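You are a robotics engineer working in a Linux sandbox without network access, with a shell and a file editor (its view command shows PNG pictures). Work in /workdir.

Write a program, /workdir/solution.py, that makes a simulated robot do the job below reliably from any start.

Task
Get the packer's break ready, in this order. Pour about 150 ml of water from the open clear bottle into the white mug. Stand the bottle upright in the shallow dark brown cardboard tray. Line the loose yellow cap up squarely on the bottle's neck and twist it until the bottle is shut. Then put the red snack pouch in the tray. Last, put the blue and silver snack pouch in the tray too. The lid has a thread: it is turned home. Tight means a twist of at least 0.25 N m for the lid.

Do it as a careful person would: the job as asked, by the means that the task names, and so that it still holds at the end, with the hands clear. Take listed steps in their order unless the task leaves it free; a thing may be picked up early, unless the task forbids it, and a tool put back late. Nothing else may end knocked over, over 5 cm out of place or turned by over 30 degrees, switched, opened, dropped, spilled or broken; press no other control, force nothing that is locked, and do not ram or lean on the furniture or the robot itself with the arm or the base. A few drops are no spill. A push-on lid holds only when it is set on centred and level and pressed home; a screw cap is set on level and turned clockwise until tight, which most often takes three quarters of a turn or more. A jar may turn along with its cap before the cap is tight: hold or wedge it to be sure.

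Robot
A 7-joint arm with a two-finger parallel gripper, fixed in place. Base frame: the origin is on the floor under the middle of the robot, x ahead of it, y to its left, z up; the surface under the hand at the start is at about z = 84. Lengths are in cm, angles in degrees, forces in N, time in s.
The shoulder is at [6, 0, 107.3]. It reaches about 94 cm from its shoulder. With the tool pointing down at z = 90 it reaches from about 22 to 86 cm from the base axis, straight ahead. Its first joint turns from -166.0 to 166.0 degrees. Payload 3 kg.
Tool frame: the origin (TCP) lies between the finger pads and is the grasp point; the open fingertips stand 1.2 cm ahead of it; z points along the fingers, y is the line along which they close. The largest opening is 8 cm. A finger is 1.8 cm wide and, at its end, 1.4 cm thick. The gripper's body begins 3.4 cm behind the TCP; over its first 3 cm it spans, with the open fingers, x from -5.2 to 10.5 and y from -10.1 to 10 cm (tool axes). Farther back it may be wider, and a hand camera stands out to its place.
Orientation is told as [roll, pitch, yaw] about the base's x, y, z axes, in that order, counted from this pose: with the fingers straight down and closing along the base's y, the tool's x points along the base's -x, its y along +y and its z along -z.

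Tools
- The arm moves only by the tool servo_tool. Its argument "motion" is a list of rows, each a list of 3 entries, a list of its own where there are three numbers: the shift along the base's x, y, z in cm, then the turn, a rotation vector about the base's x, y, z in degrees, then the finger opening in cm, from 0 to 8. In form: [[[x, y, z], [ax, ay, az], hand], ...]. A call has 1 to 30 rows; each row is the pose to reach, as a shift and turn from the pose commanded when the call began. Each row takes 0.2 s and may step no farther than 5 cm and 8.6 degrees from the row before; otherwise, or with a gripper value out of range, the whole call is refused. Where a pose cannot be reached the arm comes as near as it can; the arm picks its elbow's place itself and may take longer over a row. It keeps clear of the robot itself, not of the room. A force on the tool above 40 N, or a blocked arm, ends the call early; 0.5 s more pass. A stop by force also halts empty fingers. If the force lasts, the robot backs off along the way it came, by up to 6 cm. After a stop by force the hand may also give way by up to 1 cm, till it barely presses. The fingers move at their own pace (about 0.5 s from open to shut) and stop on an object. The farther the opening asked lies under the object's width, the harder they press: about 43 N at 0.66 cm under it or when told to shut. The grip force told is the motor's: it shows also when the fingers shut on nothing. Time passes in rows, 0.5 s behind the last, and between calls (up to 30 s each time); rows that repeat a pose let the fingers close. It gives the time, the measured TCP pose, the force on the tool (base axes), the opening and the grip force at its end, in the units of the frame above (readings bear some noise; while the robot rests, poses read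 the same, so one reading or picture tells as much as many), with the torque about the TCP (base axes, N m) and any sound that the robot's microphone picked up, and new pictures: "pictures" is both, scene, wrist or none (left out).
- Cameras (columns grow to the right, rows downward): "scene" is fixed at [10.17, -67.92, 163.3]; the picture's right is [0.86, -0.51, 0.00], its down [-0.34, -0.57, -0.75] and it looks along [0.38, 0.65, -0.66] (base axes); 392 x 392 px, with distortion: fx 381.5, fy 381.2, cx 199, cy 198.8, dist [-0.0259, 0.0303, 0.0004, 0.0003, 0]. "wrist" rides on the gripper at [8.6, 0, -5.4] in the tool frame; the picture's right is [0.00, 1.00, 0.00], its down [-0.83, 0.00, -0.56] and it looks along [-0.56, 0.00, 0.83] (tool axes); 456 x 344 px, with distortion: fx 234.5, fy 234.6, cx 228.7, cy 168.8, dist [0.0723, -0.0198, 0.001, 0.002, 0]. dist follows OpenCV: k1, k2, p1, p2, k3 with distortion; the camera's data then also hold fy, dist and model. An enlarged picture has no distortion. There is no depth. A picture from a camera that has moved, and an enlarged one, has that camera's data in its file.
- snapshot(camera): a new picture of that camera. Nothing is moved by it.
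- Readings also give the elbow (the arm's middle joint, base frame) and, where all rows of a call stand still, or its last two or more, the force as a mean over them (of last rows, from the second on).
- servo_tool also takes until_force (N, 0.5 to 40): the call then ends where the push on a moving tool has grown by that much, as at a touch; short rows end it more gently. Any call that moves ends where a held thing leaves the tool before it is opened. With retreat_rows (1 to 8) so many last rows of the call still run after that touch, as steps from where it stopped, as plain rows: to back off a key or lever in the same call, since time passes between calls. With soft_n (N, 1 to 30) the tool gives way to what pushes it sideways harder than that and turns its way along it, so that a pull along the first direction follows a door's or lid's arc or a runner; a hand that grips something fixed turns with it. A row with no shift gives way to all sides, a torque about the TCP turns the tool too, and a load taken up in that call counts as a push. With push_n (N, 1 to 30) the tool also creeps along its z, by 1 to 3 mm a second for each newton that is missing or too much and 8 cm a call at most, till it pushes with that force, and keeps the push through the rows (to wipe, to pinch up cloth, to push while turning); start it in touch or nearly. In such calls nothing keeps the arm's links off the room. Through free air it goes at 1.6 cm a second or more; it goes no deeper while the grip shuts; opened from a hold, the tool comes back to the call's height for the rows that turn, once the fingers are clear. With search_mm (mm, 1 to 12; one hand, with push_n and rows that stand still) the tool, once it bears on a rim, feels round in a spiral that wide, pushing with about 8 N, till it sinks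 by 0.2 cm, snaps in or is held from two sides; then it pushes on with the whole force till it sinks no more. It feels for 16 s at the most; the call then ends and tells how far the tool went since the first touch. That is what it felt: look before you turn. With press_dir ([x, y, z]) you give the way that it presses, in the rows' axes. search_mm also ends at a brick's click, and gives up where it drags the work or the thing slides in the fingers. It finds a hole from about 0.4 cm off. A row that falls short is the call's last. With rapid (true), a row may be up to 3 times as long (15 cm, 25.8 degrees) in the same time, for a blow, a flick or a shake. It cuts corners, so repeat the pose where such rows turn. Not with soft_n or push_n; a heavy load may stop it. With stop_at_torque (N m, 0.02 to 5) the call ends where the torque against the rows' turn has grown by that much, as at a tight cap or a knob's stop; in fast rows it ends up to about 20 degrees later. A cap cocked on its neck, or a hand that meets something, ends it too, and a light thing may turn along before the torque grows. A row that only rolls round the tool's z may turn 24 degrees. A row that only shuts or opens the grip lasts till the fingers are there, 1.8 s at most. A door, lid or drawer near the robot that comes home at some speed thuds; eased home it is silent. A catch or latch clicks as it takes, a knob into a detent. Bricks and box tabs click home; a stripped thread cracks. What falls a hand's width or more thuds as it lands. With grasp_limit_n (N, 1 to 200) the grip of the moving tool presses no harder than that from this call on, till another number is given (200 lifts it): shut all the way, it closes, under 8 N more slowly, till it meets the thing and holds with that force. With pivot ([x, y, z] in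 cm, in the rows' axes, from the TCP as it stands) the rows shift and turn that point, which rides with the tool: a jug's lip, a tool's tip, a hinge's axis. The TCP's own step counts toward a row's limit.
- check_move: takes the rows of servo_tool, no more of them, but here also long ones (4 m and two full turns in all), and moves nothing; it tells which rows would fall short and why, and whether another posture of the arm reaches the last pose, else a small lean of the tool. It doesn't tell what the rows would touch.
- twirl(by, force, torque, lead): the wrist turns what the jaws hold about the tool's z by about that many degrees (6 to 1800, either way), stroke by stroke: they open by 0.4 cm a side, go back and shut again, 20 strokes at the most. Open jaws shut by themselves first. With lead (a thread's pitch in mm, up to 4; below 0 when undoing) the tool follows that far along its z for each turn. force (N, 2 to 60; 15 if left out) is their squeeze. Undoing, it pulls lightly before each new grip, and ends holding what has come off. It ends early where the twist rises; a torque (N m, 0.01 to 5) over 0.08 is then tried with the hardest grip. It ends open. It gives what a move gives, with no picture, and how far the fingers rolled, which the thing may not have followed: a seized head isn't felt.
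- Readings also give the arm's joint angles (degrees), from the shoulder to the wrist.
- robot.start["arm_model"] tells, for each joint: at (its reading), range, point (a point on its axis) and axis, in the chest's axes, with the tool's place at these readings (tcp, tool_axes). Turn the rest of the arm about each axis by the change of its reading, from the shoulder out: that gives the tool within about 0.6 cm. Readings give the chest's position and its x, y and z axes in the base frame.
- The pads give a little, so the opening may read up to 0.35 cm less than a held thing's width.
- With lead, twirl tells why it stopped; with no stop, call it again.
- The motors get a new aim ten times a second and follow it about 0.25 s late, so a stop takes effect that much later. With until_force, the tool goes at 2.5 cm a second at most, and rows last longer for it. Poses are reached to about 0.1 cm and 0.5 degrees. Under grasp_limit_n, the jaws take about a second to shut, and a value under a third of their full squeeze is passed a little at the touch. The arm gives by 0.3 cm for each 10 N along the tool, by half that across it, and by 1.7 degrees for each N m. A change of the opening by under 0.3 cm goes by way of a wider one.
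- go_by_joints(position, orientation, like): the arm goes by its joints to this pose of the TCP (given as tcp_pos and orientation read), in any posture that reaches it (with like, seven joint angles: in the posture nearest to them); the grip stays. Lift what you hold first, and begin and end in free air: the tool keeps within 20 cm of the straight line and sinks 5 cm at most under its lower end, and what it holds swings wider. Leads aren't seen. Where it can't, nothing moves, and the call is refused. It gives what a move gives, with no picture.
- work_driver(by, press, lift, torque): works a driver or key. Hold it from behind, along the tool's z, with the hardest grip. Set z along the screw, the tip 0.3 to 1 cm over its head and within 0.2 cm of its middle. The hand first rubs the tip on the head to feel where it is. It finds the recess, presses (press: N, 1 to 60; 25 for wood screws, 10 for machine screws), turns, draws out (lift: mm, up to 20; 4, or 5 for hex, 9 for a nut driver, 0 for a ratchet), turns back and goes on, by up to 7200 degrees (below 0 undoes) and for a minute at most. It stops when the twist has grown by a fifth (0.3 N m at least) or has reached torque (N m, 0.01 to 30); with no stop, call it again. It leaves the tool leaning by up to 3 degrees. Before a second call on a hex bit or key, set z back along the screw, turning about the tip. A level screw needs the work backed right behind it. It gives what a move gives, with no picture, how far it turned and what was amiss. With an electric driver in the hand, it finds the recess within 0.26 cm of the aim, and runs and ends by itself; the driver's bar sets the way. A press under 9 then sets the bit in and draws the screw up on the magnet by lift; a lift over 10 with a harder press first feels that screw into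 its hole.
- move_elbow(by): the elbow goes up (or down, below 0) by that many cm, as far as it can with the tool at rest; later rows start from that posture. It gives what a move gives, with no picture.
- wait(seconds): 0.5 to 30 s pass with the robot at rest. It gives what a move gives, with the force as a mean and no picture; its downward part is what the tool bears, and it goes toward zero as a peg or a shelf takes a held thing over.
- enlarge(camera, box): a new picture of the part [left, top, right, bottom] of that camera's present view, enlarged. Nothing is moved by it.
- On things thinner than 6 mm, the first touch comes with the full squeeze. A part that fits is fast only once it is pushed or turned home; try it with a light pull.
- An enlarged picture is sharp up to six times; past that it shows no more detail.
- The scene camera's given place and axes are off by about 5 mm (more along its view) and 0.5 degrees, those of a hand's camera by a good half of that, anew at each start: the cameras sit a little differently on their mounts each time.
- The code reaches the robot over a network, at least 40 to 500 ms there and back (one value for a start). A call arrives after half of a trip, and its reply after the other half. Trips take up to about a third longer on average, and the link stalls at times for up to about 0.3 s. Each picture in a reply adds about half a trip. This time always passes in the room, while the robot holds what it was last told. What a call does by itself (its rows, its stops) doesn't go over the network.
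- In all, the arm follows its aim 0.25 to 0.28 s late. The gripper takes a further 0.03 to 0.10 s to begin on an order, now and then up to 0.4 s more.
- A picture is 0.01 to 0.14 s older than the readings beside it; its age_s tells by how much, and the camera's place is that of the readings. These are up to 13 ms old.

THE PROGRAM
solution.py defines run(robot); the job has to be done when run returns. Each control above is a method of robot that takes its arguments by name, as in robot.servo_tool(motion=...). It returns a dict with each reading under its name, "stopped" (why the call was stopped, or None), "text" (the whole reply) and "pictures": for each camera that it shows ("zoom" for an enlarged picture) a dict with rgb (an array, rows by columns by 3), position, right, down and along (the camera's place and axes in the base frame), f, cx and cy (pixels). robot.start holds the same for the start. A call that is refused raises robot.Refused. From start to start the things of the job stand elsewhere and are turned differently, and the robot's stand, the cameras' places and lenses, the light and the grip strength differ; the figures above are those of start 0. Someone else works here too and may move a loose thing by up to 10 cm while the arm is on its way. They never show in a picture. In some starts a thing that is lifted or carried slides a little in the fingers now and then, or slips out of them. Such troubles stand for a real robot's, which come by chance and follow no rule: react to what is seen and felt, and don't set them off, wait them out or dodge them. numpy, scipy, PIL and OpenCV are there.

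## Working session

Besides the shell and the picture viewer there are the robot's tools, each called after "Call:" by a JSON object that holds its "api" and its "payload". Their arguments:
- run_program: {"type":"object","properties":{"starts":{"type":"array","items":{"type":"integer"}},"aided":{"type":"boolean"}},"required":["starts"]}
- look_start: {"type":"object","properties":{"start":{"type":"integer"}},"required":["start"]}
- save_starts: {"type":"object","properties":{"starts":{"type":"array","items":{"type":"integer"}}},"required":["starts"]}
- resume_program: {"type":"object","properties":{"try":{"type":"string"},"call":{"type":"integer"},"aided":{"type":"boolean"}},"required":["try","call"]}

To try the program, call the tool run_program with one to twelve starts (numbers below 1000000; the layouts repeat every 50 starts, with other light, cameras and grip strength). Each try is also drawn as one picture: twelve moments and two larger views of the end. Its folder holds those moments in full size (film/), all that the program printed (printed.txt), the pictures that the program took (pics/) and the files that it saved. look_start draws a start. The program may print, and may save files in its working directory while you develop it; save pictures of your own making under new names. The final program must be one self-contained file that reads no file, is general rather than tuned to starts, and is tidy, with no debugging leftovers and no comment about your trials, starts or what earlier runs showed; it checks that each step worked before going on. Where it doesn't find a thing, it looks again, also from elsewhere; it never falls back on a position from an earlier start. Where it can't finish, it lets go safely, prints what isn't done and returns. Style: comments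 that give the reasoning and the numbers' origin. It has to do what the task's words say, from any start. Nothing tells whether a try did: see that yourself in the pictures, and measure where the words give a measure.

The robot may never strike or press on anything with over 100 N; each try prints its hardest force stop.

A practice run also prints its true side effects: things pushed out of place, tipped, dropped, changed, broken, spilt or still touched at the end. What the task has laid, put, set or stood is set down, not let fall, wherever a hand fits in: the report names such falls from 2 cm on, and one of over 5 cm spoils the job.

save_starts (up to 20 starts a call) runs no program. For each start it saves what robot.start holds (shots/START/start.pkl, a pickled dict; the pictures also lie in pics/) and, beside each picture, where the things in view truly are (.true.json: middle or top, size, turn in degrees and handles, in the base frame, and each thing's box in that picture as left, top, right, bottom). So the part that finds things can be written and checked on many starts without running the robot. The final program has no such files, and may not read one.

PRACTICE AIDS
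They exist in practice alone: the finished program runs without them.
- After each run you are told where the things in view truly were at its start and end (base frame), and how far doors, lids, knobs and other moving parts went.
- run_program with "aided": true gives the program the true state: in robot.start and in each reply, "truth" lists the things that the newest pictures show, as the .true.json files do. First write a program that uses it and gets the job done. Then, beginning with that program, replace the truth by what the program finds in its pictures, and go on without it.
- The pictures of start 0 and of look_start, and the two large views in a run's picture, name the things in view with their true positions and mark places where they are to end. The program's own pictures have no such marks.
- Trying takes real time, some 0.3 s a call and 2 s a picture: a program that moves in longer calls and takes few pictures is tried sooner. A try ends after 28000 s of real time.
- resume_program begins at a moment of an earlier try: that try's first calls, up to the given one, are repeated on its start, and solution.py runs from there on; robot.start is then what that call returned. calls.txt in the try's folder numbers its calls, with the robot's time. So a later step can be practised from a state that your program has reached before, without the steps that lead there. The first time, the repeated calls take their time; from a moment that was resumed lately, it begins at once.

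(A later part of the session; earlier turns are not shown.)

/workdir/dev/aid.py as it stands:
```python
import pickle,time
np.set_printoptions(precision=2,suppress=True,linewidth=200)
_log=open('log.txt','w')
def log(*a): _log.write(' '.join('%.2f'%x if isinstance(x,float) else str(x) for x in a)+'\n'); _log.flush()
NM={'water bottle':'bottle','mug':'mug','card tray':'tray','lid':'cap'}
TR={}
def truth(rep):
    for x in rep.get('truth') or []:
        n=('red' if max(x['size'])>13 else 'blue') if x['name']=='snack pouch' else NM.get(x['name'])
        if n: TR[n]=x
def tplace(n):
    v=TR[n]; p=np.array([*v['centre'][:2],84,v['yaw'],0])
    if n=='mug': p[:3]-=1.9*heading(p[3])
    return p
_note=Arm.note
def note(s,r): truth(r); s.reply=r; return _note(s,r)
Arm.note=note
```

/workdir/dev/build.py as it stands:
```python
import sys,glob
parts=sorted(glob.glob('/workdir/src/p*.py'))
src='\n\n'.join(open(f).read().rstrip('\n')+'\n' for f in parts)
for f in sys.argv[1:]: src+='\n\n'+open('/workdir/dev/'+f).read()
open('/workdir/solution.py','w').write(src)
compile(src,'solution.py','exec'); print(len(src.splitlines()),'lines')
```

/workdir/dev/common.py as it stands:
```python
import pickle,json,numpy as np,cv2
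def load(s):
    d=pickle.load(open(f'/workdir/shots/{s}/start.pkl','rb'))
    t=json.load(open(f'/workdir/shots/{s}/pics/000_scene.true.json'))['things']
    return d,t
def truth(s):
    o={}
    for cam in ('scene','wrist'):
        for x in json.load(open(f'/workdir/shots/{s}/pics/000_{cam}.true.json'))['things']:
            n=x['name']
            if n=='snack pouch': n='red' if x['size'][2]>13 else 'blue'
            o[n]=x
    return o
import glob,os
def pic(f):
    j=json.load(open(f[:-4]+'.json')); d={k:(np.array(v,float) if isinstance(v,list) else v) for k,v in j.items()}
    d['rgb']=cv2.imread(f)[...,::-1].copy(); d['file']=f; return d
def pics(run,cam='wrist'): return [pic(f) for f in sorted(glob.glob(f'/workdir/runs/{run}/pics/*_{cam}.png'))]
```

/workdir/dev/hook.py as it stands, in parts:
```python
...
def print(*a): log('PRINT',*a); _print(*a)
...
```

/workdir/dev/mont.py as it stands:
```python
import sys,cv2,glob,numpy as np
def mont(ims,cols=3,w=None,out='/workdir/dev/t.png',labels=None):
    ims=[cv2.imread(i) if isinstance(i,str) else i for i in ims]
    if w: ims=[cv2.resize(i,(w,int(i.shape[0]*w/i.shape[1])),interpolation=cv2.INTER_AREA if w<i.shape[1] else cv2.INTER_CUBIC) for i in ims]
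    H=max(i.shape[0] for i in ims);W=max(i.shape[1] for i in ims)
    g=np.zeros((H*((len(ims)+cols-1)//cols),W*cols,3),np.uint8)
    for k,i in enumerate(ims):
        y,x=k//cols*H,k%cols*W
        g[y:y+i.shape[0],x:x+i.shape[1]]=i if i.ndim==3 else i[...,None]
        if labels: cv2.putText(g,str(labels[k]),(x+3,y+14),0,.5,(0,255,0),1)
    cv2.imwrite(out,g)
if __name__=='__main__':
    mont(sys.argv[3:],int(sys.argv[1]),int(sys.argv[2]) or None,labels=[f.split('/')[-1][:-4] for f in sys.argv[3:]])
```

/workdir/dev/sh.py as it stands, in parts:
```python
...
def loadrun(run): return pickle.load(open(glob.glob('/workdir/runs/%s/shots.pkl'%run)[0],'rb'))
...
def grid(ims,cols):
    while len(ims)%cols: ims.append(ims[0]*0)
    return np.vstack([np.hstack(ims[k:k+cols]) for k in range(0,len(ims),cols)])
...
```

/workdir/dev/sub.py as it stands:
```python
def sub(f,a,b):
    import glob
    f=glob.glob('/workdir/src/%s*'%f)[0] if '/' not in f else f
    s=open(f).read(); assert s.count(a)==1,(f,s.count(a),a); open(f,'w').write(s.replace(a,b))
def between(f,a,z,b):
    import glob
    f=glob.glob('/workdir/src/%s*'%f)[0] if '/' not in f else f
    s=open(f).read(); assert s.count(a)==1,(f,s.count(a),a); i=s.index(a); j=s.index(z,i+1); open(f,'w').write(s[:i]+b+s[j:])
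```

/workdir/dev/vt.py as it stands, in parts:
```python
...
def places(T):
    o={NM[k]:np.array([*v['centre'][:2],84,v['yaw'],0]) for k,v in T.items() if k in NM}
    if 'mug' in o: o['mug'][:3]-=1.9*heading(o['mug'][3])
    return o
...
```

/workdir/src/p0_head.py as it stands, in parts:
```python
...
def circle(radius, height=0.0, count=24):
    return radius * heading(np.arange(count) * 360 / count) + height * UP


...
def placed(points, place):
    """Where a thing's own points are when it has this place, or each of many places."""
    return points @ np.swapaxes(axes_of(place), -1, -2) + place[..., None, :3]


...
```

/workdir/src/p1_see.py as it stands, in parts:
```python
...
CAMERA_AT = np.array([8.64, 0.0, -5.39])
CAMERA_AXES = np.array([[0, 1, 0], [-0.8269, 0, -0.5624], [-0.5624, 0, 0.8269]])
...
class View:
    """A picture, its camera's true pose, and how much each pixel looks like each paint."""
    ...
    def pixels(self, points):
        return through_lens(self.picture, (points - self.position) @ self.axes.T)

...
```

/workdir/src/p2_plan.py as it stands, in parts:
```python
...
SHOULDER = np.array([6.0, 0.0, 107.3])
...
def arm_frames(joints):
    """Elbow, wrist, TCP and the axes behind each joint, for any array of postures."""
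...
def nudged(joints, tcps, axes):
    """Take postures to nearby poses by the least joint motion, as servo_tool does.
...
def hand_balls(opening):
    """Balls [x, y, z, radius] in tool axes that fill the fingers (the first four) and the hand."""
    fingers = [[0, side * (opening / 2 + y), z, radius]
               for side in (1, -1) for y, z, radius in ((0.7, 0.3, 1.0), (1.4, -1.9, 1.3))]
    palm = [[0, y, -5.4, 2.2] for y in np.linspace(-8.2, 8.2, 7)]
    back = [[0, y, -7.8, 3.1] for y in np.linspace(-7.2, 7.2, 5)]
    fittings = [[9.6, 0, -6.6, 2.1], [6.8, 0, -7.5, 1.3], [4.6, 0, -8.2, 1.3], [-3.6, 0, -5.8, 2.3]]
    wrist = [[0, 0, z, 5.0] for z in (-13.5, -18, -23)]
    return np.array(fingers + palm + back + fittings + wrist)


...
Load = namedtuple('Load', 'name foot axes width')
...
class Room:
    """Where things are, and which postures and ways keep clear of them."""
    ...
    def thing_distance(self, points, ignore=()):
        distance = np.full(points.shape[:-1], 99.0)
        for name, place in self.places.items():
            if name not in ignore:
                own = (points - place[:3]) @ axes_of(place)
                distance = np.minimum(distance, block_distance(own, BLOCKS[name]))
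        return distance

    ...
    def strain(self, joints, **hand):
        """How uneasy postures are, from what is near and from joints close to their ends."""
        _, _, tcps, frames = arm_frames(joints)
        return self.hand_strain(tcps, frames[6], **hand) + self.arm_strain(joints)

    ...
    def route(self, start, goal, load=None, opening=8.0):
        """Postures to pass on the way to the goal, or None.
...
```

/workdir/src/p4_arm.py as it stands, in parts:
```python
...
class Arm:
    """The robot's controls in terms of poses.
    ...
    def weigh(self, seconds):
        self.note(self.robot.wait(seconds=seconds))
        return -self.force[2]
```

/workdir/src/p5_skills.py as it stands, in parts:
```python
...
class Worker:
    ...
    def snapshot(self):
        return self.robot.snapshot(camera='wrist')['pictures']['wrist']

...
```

```bash
cd /workdir && for s in 10 2; do echo == $s; sed -n '2,/pour_water/p' runs/017_start$s/log.txt | cut -c1-170 | grep -v weigh; done; cd dev; python3 - <<'EOF'
from sh import *
D=loadrun('017_start30'); last=None
for i,s in enumerate(D['shots'][:50]):
    r=s['T']['red']; x=(r['centre'],r['tilt'],)
    if x!=last: print(i,x)
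    last=x
for i in range(19,50): print(i,D['shots'][i]['T']['red'].get('box'),end=';')
EOF
```

```text
== 10
<bot 0.71 #14><mug 0.78 #14><tra 0.91 #14><cap 0.97 #14><red 0.83 #14><blu 1.38 #14>   32 survey([6]) -> None seat [ 0.1  -0.12  0.14  0.08]
     bottle [40.2  40.25 84.    0.    0.  ] ERR 0.10 0.15 0
     mug [55.9  25.36 84.   26.98  0.  ] ERR 0.19 0.12 0
     tray [62.35 50.18 84.   76.55  0.  ] ERR 0.15 0.18 0
     cap [22.65 44.01 84.    0.    0.  ] 
     red [51.05 62.86 84.   30.31  0.  ] ERR 0.05 0.26 -11
     blue [ 64.96   6.08  84.   232.97   0.  ] ERR 0.06 0.18 0 cpu17
   32   go([93]) -> None  cpu4
   32    go([253]) -> None  cpu4
   32    go([144]) -> None  cpu4
   32    go([61]) -> None  cpu5
   SHORT 90.90 [ 16.46  51.55 140.24] [  7.64  46.97 140.3 ] [   0.5  -41.3   43.6  105.7   62.9   79.3 -206.7]
<bot 0.68 #29>   91    survey([1]) -> None seat [ 0.1  -0.12  0.14  0.08]
     bottle [40.21 40.25 84.    0.    0.  ] ERR 0.11 0.15 0
     mug [55.9  25.36 84.   26.98  0.  ] ERR 0.19 0.12 0
     tray [62.35 50.18 84.   76.55  0.  ] ERR 0.15 0.18 0
     cap [22.65 44.01 84.    0.    0.  ] 
     red [51.05 62.86 84.   30.31  0.  ] ERR 0.05 0.26 -11
     blue [ 64.96   6.08  84.   232.97   0.  ] ERR 0.06 0.18 0 
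   91   inspect(bottle) -> True [40.21 40.25 84.    0.    0.  ] ERR 0.11 0.15 0 cpu13
   91   go([94]) -> None  cpu4
   91    go([253]) -> None  cpu4
   91    go([142]) -> None  cpu3
   91    go([61]) -> None  cpu4
<bot 0.69 #44>  139    survey([1]) -> None seat [ 0.1  -0.12  0.14  0.08]
     bottle [40.19 40.24 84.    0.    0.  ] ERR 0.09 0.14 0
     mug [55.9  25.36 84.   26.98  0.  ] ERR 0.19 0.12 0
     tray [62.35 50.18 84.   76.55  0.  ] ERR 0.15 0.18 0
     cap [22.65 44.01 84.    0.    0.  ] 
     red [51.05 62.86 84.   30.31  0.  ] ERR 0.05 0.26 -11
     blue [ 64.96   6.08  84.   232.97   0.  ] ERR 0.06 0.18 0 
  139   inspect(bottle) -> True [40.19 40.24 84.    0.    0.  ] ERR 0.09 0.14 0 cpu12
  145   go([93]) -> Plan(0.1 (bottle:180/90,-45) q[107  25 -31 102 -61 110 -54])  
<bot 1.42 #45>  147   still_there(bottle) -> True [40.21 40.08 84.    0.    0.  ] ERR 0.11 -0.02 0 
<bot 0.69 #46>  150   still_there(bottle) -> True [40.18 39.92 84.    0.    0.  ] ERR 0.08 -0.18 0 
<bot 0.35 #47>  152   still_there(bottle) -> True [40.31 39.98 84.    0.    0.  ] ERR 0.21 -0.12 0 
  158  take(bottle,f) -> None w6.13 sq20 foot[-11.98   0.03   0.43] bottle[40.1, 40.2, 106.6] y167 t0 cpu35
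  160   go([54]) -> Plan(1.2 None q[ 92  26 -23 121 -50 105 -33])  
<mug 0.65 #49>  161  inspect(mug) -> False [55.9  25.36 84.   26.98  0.  ] ERR 0.19 0.12 0 
<mug 0.78 #49>  161  scene_place(mug) -> [56.05 25.   84.   29.41  0.  ]  
  165  go([45]) -> Plan(0.4 (-75,-1) q[ 90  31 -47 104 -54 104 -56])  
<mug 0.75 #49>  165  scene_place(mug) -> [56.06 24.98 84.   29.81  0.  ]  
  165   in_hand(bottle:180/90,2.50) -> [53.45 24.83 99.77  0.    0.  ] ERR 0.15 -0.07 0 bottle[53.3, 24.9, 110.3] y138 t0 
  165  check_hold() -> None w6.13 sq20 foot[-11.84  -0.13   0.28] bottle[53.3, 24.9, 110.3] y138 t0 
  252 pour_water() -> None  cpu36
== 2
   SHORT 30.70 [ 22.24  45.4  140.32] [  7.64  46.97 140.3 ] [   1.   -45.3   35.9  111.9   58.5   78.5 -207.6]
<bot 0.81 #14><mug 0.75 #14><tra 0.85 #14><cap 0.98 #14><red 0.82 #14><blu 1.43 #14>   31 survey([6]) -> None seat [-0.08 -0.26  0.6   0.47]
     bottle [50.03 25.23 84.    0.    0.  ] ERR -0.07 -0.07 0
     mug [ 45.83  12.06  84.   176.3    0.  ] ERR -0.27 -0.14 0
     tray [ 67.43  49.36  84.   -29.72   0.  ] ERR -0.07 -0.24 0
     cap [22.44 43.58 84.    0.    0.  ] ERR -0.16 -0.22 0
     red [ 52.31  60.52  84.   103.63   0.  ] ERR -0.39 -0.58 2
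     blue [ 61.46  -6.42  84.   289.45   0.  ] ERR -0.14 -0.02 0 cpu16
   31   go([72]) -> None  cpu4
   31    go([290]) -> None  cpu3
   31    go([181]) -> None  cpu3
   31    go([96]) -> None  cpu4
<bot 0.77 #29>   90    survey([1]) -> None seat [-0.08 -0.26  0.6   0.47]
     bottle [50.02 25.24 84.    0.    0.  ] ERR -0.08 -0.06 0
     mug [ 45.83  12.06  84.   176.3    0.  ] ERR -0.27 -0.14 0
     tray [ 67.43  49.36  84.   -29.72   0.  ] ERR -0.07 -0.24 0
     cap [22.44 43.58 84.    0.    0.  ] ERR -0.16 -0.22 0
     red [ 52.31  60.52  84.   103.63   0.  ] ERR -0.39 -0.58 2
     blue [ 61.46  -6.42  84.   289.45   0.  ] ERR -0.14 -0.02 0 
   90   inspect(bottle) -> True [50.02 25.24 84.    0.    0.  ] ERR -0.08 -0.06 0 cpu12
   96   go([73]) -> Plan(0.1 (bottle:180/90,-75) q[111  53 -72  98 -32 100 -70])  
<bot 1.24 #30>   97   still_there(bottle) -> True [50.18 25.2  84.    0.    0.  ] ERR 0.08 -0.10 0 
<bot 0.63 #31>  100   still_there(bottle) -> True [50.06 25.08 84.    0.    0.  ] ERR -0.04 -0.22 0 
<bot 0.44 #32>  102   still_there(bottle) -> True [50.16 25.05 84.    0.    0.  ] ERR 0.06 -0.25 0 
  108  take(bottle,f) -> None w6.02 sq27 foot[-11.99  -0.12   0.55] bottle[50.1, 25.3, 106.6] y155 t0 cpu17
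  110   go([71]) -> Plan(1.2 None q[ 92  41 -40 108 -52  91 -45])  
<mug 0.68 #34>  112  inspect(mug) -> False [ 45.83  12.06  84.   176.3    0.  ] ERR -0.27 -0.14 0 
<mug 0.70 #34>  112  scene_place(mug) -> [ 45.93  13.    84.   184.95   0.  ]  
  115  go([57]) -> Plan(0.6 (-90,1) q[ 85  16 -46 119 -54 113 -46])  
<mug 0.40 #34>  115  scene_place(mug) -> None  
  115   in_hand(bottle:180/90,2.50) -> [48.31 12.15 99.82  0.    0.  ] ERR 0.01 -0.15 0 bottle[48.3, 12.3, 110.3] y140 t0 
  115  check_hold() -> None w6.02 sq27 foot[-11.87   0.02   0.47] bottle[48.3, 12.3, 110.3] y140 t0 
  202 pour_water() -> None  cpu18
0 ([30.2, 58.6, 91.1], 0)
23 ([22.5, 61.3, 86.4], 91)
24 ([22.8, 62.4, 86.4], 91)
25 ([22.9, 62.5, 86.4], 91)
27 ([23.0, 62.5, 86.4], 91)
19 None;20 None;21 None;22 None;23 None;24 None;25 None;26 None;27 None;28 None;29 None;30 None;31 None;32 None;33 None;34 None;35 None;36 None;37 None;38 None;39 None;40 None;41 None;42 None;43 None;44 None;45 None;46 None;47 None;48 None;49 None;
```

View /workdir/runs/017_start30/film.png

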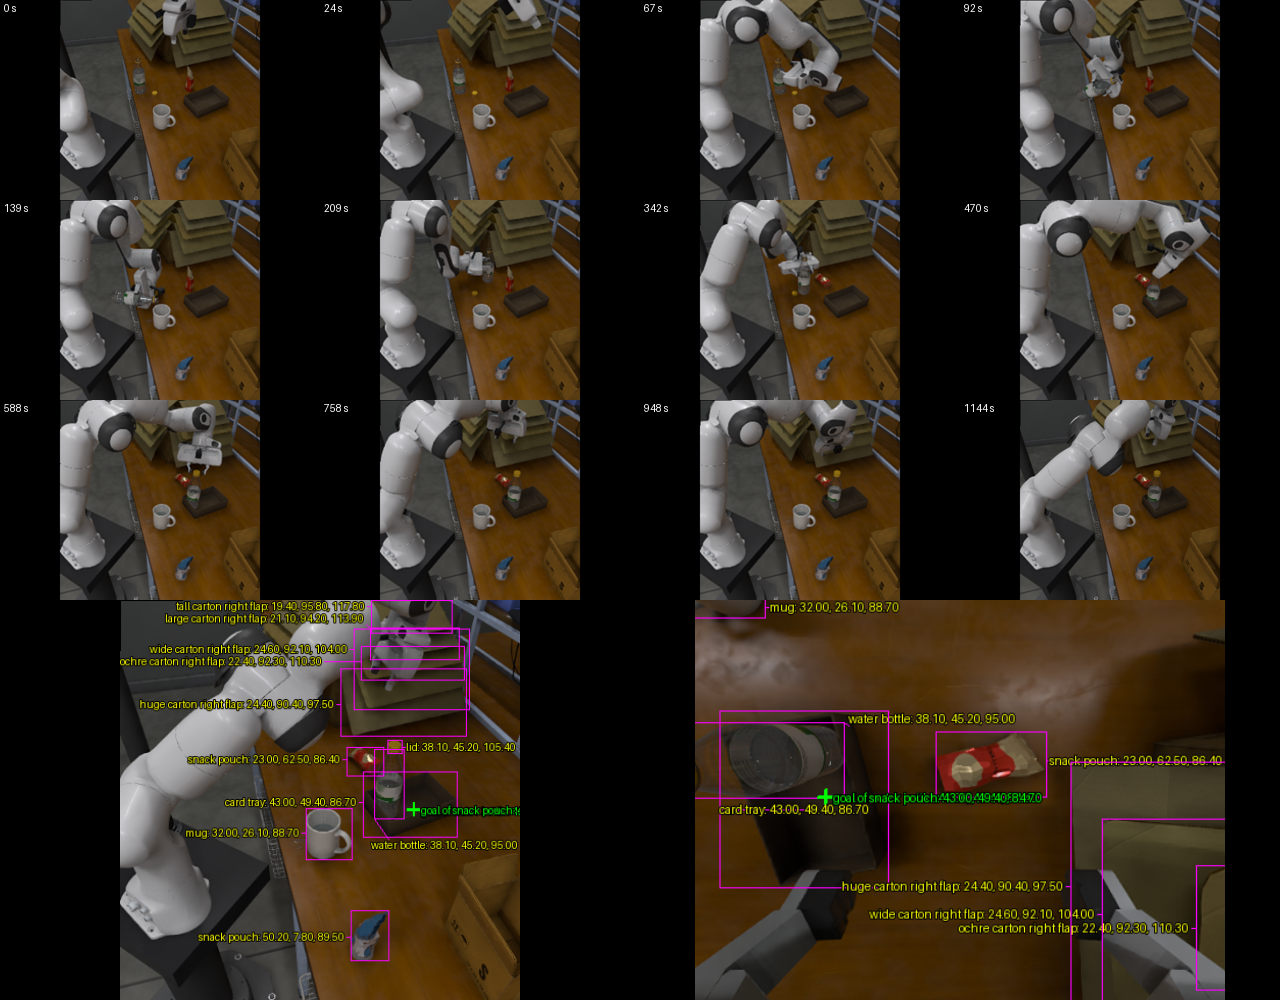

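```bash
cd /workdir && awk '{t=$2+0; }{print}' runs/017_start30/calls.txt | grep -n 'go_by' | cut -c1-400 | sed -n '5,22p'; head -3 runs/017_start30/calls.txt | cut -c1-200; ls runs/017_start30
```

```text
52:52 84.6 s go_by_joints
53:53 85.9 s go_by_joints
70:70 206.3 s go_by_joints
76:76 241.8 s go_by_joints
77:77 244.7 s go_by_joints
78:78 247.4 s go_by_joints
81:81 251.6 s go_by_joints
82:82 254.5 s go_by_joints
83:83 256.6 s go_by_joints
89:89 292.1 s go_by_joints
90:90 295.0 s go_by_joints
91:91 297.7 s go_by_joints
94:94 301.9 s go_by_joints
95:95 304.7 s go_by_joints
96:96 306.8 s go_by_joints
102:102 342.3 s go_by_joints
103:103 345.1 s go_by_joints
104:104 347.8 s go_by_joints
1 1.2 s servo_tool
2 7.8 s go_by_joints
3 9.1 s servo_tool
calls.txt
film
film.png
log.txt
pics
printed.txt
shots.pkl
solution.py
```

```bash
cd /workdir/dev && cat >> sh.py <<'EOF'
def mkroom(D,i=-1):
    r=Room(); r.places={k:v.copy() for k,v in D['shots'][i]['places'].items()}
    r.clutter=ndimage.distance_transform_edt(~(np.arange(70)<D['H'][...,None]))-.5; r.mapped=True; return r
EOF
cat > t12.py <<'EOF'
from sh import *
D=loadrun('017_start30'); r=mkroom(D,23); L=Load(*D['shots'][23]['load'])
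a=np.array([-44,46,92,127,60,49,58.]); b=np.array([75,19,22,136,-115,85,-27.])
R=r.route(a,b,L,6.); print(R, r.strain(np.array([a,b]),load=L,opening=6.))
for p,q in zip([a,*R],R):
    J=np.linspace(p,q,8); e,w,t,f=arm_frames(J); foot=t+f[6]@L.foot; up=f[6]@L.axes[:,2]
    print(np.c_[foot,np.degrees(np.arccos(up[:,2].clip(-1,1))),w,r.strain(J,load=L,opening=6.)].round(1))
EOF
python3 t12.py
```

```text
[[  16.48   47.51   57.09   96.38   19.69  128.87   52.57]
 [  55.85   27.23   40.29  118.22  -61.52  127.32  -23.73]
 [  75.03   19.07   21.99  136.   -115.06   85.19  -26.69]] [0.1  0.12]
[[ 39.6  46.9 102.3   0.6  43.5  24.8 118.9   0.1]
 [ 35.   49.8 102.4   4.4  43.9  28.3 118.    0.1]
 [ 30.1  51.2 101.9   7.2  43.8  32.  116.9   0.1]
 [ 25.4  51.2 100.7   8.8  43.3  35.7 115.9   0.1]
 [ 21.4  49.8  99.2   8.9  42.3  39.5 114.8   0.1]
 [ 18.3  47.4  97.5   7.5  40.8  43.2 113.9   0.1]
 [ 16.6  44.4  96.1   4.5  38.9  46.9 113.    0.2]
 [ 16.2  41.1  95.1   0.   36.5  50.5 112.3   0.4]]
[[ 16.2  41.1  95.1   0.   36.5  50.5 112.3   0.4]
 [ 15.5  39.7  91.2   6.   31.3  52.1 111.8   0.6]
 [ 15.8  38.4  88.3  10.3  26.1  53.1 111.3   0.6]
 [ 16.9  37.4  86.5  12.5  21.2  53.4 110.8   0.3]
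 [ 18.4  37.   85.8  12.5  16.5  53.3 110.4   0.3]
 [ 20.   37.2  86.1  10.4  12.1  52.7 110.1   0.3]
 [ 21.5  38.   87.5   6.2   8.   51.7 109.8   0.2]
 [ 22.6  39.3  89.7   0.    4.2  50.4 109.7   0.2]]
[[ 22.6  39.3  89.7   0.    4.2  50.4 109.7   0.2]
 [ 24.   42.4  88.9   3.2   3.5  49.2 108.6   0.2]
 [ 24.7  45.5  88.3   5.3   2.9  48.  107.6   0.1]
 [ 24.6  48.5  87.8   6.4   2.4  46.8 106.8   0.1]
 [ 23.7  51.1  87.2   6.3   2.   45.5 106.    0.2]
 [ 22.1  53.3  86.4   5.2   1.7  44.3 105.3   0.1]
 [ 20.   54.9  85.5   3.1   1.4  42.9 104.6   0.1]
 [ 17.6  55.7  84.4   0.    1.3  41.6 104.1   0.1]]
```

```bash
cd /workdir && sed -n '74,88p' runs/017_start30/calls.txt; cat > dev/e1.py <<'EOF'
def run(robot):
    a=Arm(robot); truth(robot.snapshot(camera='scene')); print(a.joints,a.tcp,TR['red']['centre'],TR['red']['tilt'])
    a.weigh(2); truth(robot.snapshot(camera='scene')); print(TR['red']['centre'],TR['red']['tilt'])
EOF
python3 dev/build.py aid.py e1.py
```

```text
74 209.3 s snapshot
75 209.7 s enlarge
76 241.8 s go_by_joints
77 244.7 s go_by_joints
78 247.4 s go_by_joints
79 248.5 s servo_tool
80 248.7 s enlarge
81 251.6 s go_by_joints
82 254.5 s go_by_joints
83 256.6 s go_by_joints
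84 257.7 s servo_tool
85 257.9 s snapshot
86 259.5 s servo_tool
87 259.6 s snapshot
88 260.0 s enlarge
1414 lines
```

Call:
{"api": "resume_program", "payload": {"try": "017_start30", "call": 82, "aided": true}}

```text
start 30: the program ran to its end; ended at 258 s after 3 calls; force stops 0; side effects: water is still touched; picture: runs/018_start30/film.png
truly, at the start (base frame, cm): water bottle middle [7.0, 41.9, 94.6], turned 29.0 degrees; mug middle [32.0, 26.1, 88.7], turned -4.0 degrees; card tray inside top [43.5, 50.4, 84.4], turned -121.0 degrees; snack pouch middle [30.2, 58.6, 91.1], turned -63.0 degrees; card tray middle [43.5, 50.4, 86.7], turned -121.0 degrees; snack pouch middle [50.2, 7.8, 89.5], turned 79.0 degrees; lid middle [15.5, 43.8, 84.6], turned -45.0 degrees
truly, at the end (base frame, cm): water bottle middle [23.0, 39.5, 100.2], turned 167.0 degrees; mug middle [32.0, 26.1, 88.7], turned -4.0 degrees; card tray inside top [43.5, 50.4, 84.4], turned -121.0 degrees; snack pouch middle [22.5, 61.3, 86.4], turned -107.0 degrees; card tray middle [43.5, 50.4, 86.7], turned -121.0 degrees; snack pouch middle [50.2, 7.8, 89.5], turned 79.0 degrees; lid middle [15.5, 43.8, 84.6], turned -45.0 degrees
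truly, parts that move: small carton front flap turns from 0 (shut) to 110 (open) degrees: 104 at the start, 104 to 104 on the way, 104 at the end; small carton left flap turns from 0 (shut) to 110 (open) degrees: 108 at the start, 108 to 108 on the way, 108 at the end; huge carton right flap turns from 0 (shut) to 150 (open) degrees: 241 at the start, 241 to 241 on the way, 241 at the end; wide carton right flap turns from 0 (shut) to 150 (open) degrees: 226.2 at the start, 226.2 to 226.2 on the way, 226.2 at the end; ochre carton right flap turns from 0 (shut) to 150 (open) degrees: 217.2 at the start, 217.2 to 217.2 on the way, 217.2 at the end; large carton right flap turns from 0 (shut) to 150 (open) degrees: 214.3 at the start, 214.3 to 214.3 on the way, 214.3 at the end; tall carton right flap turns from 0 (shut) to 150 (open) degrees: 213.3 at the start, 213.3 to 213.3 on the way, 213.3 at the end; wide carton front flap turns from 0 (shut) to 150 (open) degrees: 221.2 at the start, 221.2 to 221.2 on the way, 221.2 at the end
[ 54.8  27.5  40.7 118.  -61.7 127.6 -23.7] [ 22.86  39.6  101.6 ] [22.5, 61.3, 86.4] 91
[22.5, 61.3, 86.4] 91
```

```bash
cd /workdir && ls runs/017_start30/pics | grep png | sed -n '22,34p' | tr '\n' ' '; python3 dev/mont.py 4 450 $(ls runs/017_start30/pics/*zoom*.png | sed -n '3,6p'); cd dev; cat > t12.py <<'EOF'
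from sh import *
D=loadrun('017_start30'); r=mkroom(D,23); L=Load(*D['shots'][23]['load'])
b=np.array([-44,46,92,127,60,49,58.]); a=np.array([75,19,22,136,-115,85,-27.])
p=D['shots'][22]['pic']; A=np.array([p['right'],p['down'],p['along']]).T@CAMERA_AXES; a=nudged(a[None],(p['position']-A@CAMERA_AT)[None],A[None])[0][0]
R=r.route(a,b,L,6.); print(a,R, r.strain(np.array([a,b]),load=L,opening=6.))
for p,q in zip([a,*R],R):
    J=np.linspace(p,q,6); e,w,t,f=arm_frames(J); foot=t+f[6]@L.foot; up=f[6]@L.axes[:,2]
    print(np.c_[foot,np.degrees(np.arccos(up[:,2].clip(-1,1))),w,r.strain(J,load=L,opening=6.)].round(1))
EOF
python3 t12.py
```

```text
060_wrist.png 061_zoom.png 066_zoom.png 067_wrist.png 091_wrist.png 094_wrist.png 095_zoom.png 101_zoom.png 107_wrist.png 109_wrist.png 110_zoom.png 116_zoom.png 122_wrist.png [  76.35   23.79   22.44  128.87 -114.26   86.05  -29.9 ] [[ 59.3   31.63  38.47 111.35 -63.1  130.05 -25.23]
 [ 18.65  50.02  56.31  92.1   20.49 129.04  54.74]
 [-43.92  46.19  91.89 127.01  60.23  49.1   58.26]] [0.16 0.1 ]
[[ 16.   59.3  84.3   0.2  -0.1  45.  103.9   0.2]
 [ 19.5  57.8  85.8   4.    0.3  46.8 104.7   0.1]
 [ 22.1  55.   86.9   6.2   0.8  48.5 105.7   0.2]
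 [ 23.6  51.2  87.7   6.2   1.5  50.2 106.8   0.2]
 [ 23.6  46.8  88.5   4.2   2.5  51.8 108.1   0.2]
 [ 22.1  42.3  89.7   0.    3.6  53.3 109.5   0.3]]
[[ 22.1  42.3  89.7   0.    3.6  53.3 109.5   0.3]
 [ 20.6  40.4  86.5   8.4   9.4  54.8 109.8   0.4]
 [ 18.5  39.6  85.4  12.8  15.8  55.6 110.1   0.6]
 [ 16.7  40.   86.4  12.8  22.6  55.4 110.7   0.8]
 [ 15.7  41.3  89.7   8.4  29.8  54.2 111.3   1. ]
 [ 16.6  43.   95.1   0.   37.3  51.8 112.    0.4]]
[[ 16.6  43.   95.1   0.   37.3  51.8 112.    0.4]
 [ 17.7  47.2  97.    5.9  40.6  46.4 113.2   0.1]
 [ 21.3  50.5  99.5   8.8  42.9  40.9 114.6   0.1]
 [ 26.9  51.9 101.6   8.6  44.1  35.3 116.2   0.1]
 [ 33.3  50.8 102.7   5.6  44.3  29.9 117.6   0.1]
 [ 39.5  46.9 102.3   0.   43.5  24.7 118.8   0.1]]
```

View /workdir/dev/t.png

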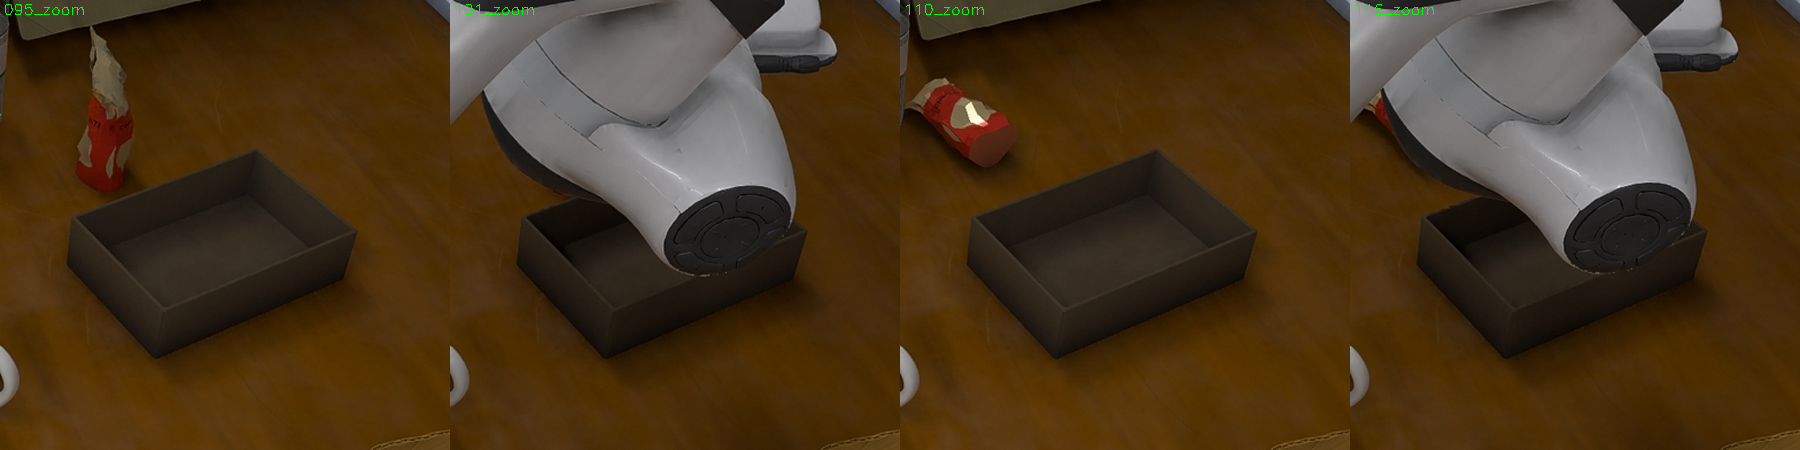

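```bash
cd /workdir/dev; cat > t12.py <<'EOF'
from sh import *
D=loadrun('017_start30'); r=mkroom(D,23); L=Load(*D['shots'][23]['load'])
a=np.array([-44,46,92,127,60,49,58.]); b=np.array([75,19,22,136,-115,85,-27.])
R=r.route(a,b,L,6.); B=hand_balls(6.); rr=Room(); rr.places={'red':r.places['red']}
for p,q in zip([a,*R],R[:2]):
    J=np.linspace(p,q,12); e,w,t,f=arm_frames(J); C=t[:,None]+B[:,:3]@np.swapaxes(f[6],1,2); d=rr.thing_distance(C)-B[:,3]
    top=placed(np.array([[0,-1.5,14]]),r.places['red'])[0]
    for k in range(12):
        if d[k].min()<6: print(k,d[k].min().round(1),B[d[k].argmin()],(top-t[k])@f[6][k],(top-w[k])@f[5][k])
EOF
python3 t12.py; ls ../runs/017_start30/film; cd ..; python3 dev/mont.py 3 600 runs/017_start30/film/{02,04,07,08,11}* runs/017_start0/film/05*
```

```text
10 5.0 [  0.   0. -18.   5.] [-10.06   5.34 -18.08] [-19.12  -4.83   2.62]
11 4.0 [  0.   0. -18.   5.] [ -8.99   3.64 -20.08] [-17.15  -4.92   0.62]
0 4.0 [  0.   0. -18.   5.] [ -8.99   3.64 -20.08] [-17.15  -4.92   0.62]
1 2.9 [  0.   0. -23.   5.] [ -7.92   1.07 -21.75] [-15.11  -4.92  -1.05]
2 2.0 [  0.   0. -23.   5.] [ -7.16  -1.68 -22.97] [-13.34  -5.79  -2.27]
3 2.2 [  0.   0. -23.   5.] [ -6.56  -4.55 -23.6 ] [-11.98  -7.32  -2.9 ]
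4 3.4 [  0.   0. -23.   5.] [ -6.02  -7.44 -23.55] [-11.14  -9.28  -2.85]
5 5.2 [  0.   0. -23.   5.] [ -5.47 -10.23 -22.79] [-10.87 -11.42  -2.09]
00_0s.png
01_24s.png
02_67s.png
03_92s.png
04_139s.png
05_209s.png
06_342s.png
07_470s.png
08_588s.png
09_758s.png
10_948s.png
11_1144s.png
```

View /workdir/dev/t.png

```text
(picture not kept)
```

```bash
cd /workdir/dev
cat > t13.py <<'EOF'
from sh import *
from common import load,pics
def balls(q):
    q=np.array([q],float); e,w,t,f=arm_frames(q); B=hand_balls(8.); out=[(t[0]+f[6][0]@b[:3],b[3]) for b in B]
    al,si=f[4][0,:,2],f[4][0,:,1]; e,w=e[0],w[0]
    return out+[(e,7.5),(e+.3*(SHOULDER-e),8),(w,5.5),(w+7*si,5.5),(w-10*al+6*si,4.5),(w-20*al,6),(w-29*al,6.5)]
ims=[]
P=pics('017_start30','zoom'); P0=pics('017_start0','zoom'); sc30=pics('018_start30','scene')[-1]; sc0=pics('017_start0','scene')[0]
def film(sc,f): d=dict(sc); d['rgb']=cv2.imread(glob.glob(f)[0])[...,::-1]; print(d['rgb'].shape); return d
for p,q in ((sc30,[54.8,27.5,40.7,118,-61.7,127.6,-23.7]),(P[3],[-44,46,92,127,60,49,58]),(load(7)[0]['pictures']['scene'],load(7)[0]['joint angles'])):
    v=View(p,np.ones(3)); Z=640/p['rgb'].shape[0]; im=cv2.resize(p['rgb'],(640,640),interpolation=cv2.INTER_CUBIC)
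    for c,r in balls(q):
        cv2.circle(im,tuple(((v.pixels(c)+.5)*Z).astype(int)),int(Z*p['f']*r/((c-v.position)@v.axes[2])),(0,255,0),1)
    ims.append(im)
cv2.imwrite('t.png',grid(ims,3)[...,::-1])
EOF
python3 t13.py
```

```text
(no output)
```

View /workdir/dev/t.png

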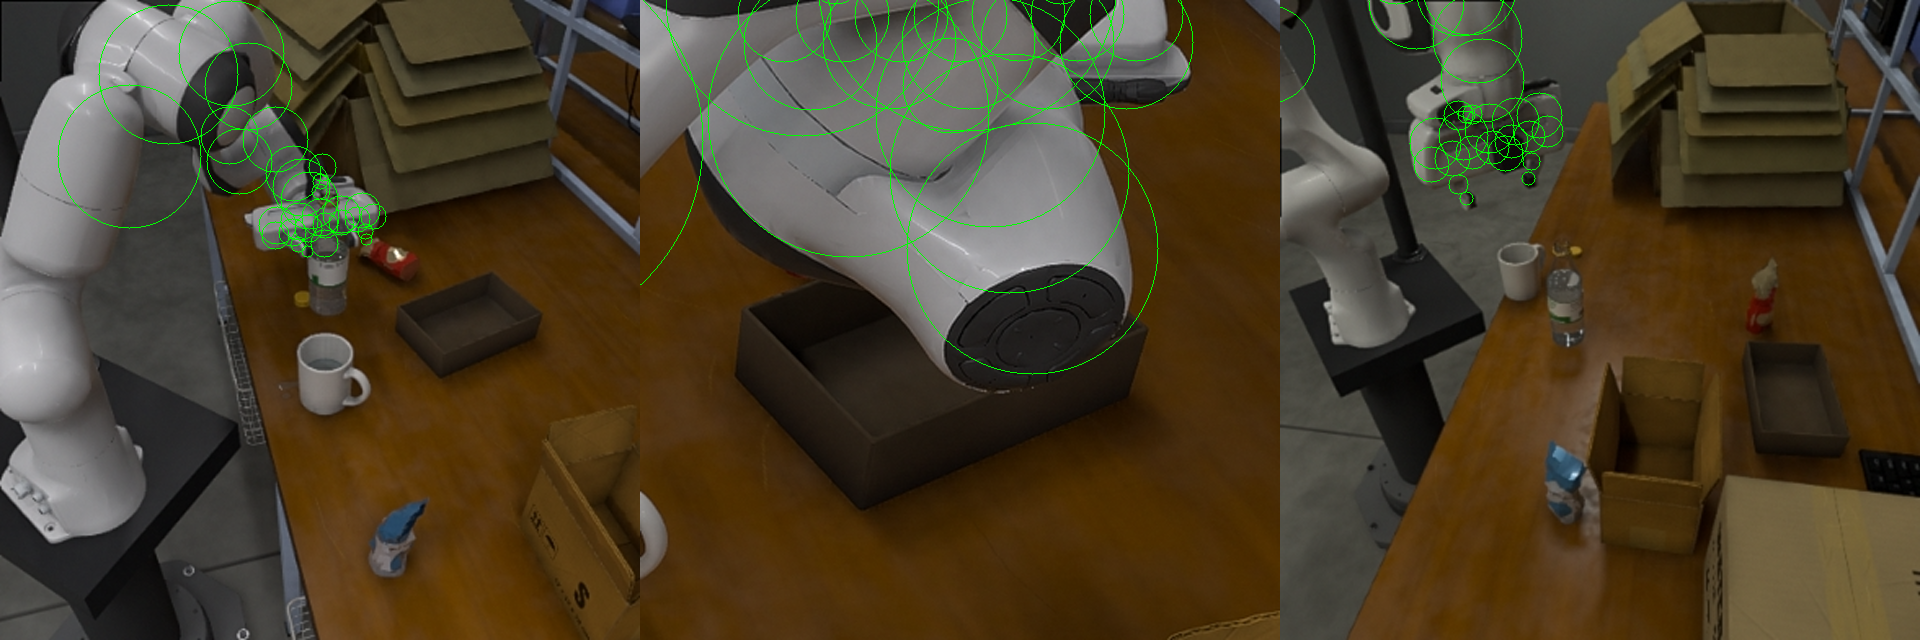

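```bash
cd /workdir/dev; python3 - <<'EOF'
from sub import *
sub('p2',"wrist = [[0, 0, z, 5.0] for z in (-13.5, -18, -23)]","wrist = [[0, 0, -13, 4.8], [1.2, -6.8, -14, 2.7], [-1.2, -6.8, -14, 2.7], [0, 0, -19.5, 6.4], [0, 0, -25.5, 4.8]]")
EOF
sed -i "s/(load(7)\[0\]\['pictures'\]\['scene'\],load(7)\[0\]\['joint angles'\]))/(load(7)[0]['pictures']['scene'],load(7)[0]['joint angles']))/; s/cv2.imwrite('t.png',grid(ims,3)/cv2.imwrite('t.png',np.hstack([ims[0][:400,100:450],ims[1][:400],ims[2][:400,:350]])/" t13.py; python3 t13.py
```

```text
(no output)
```

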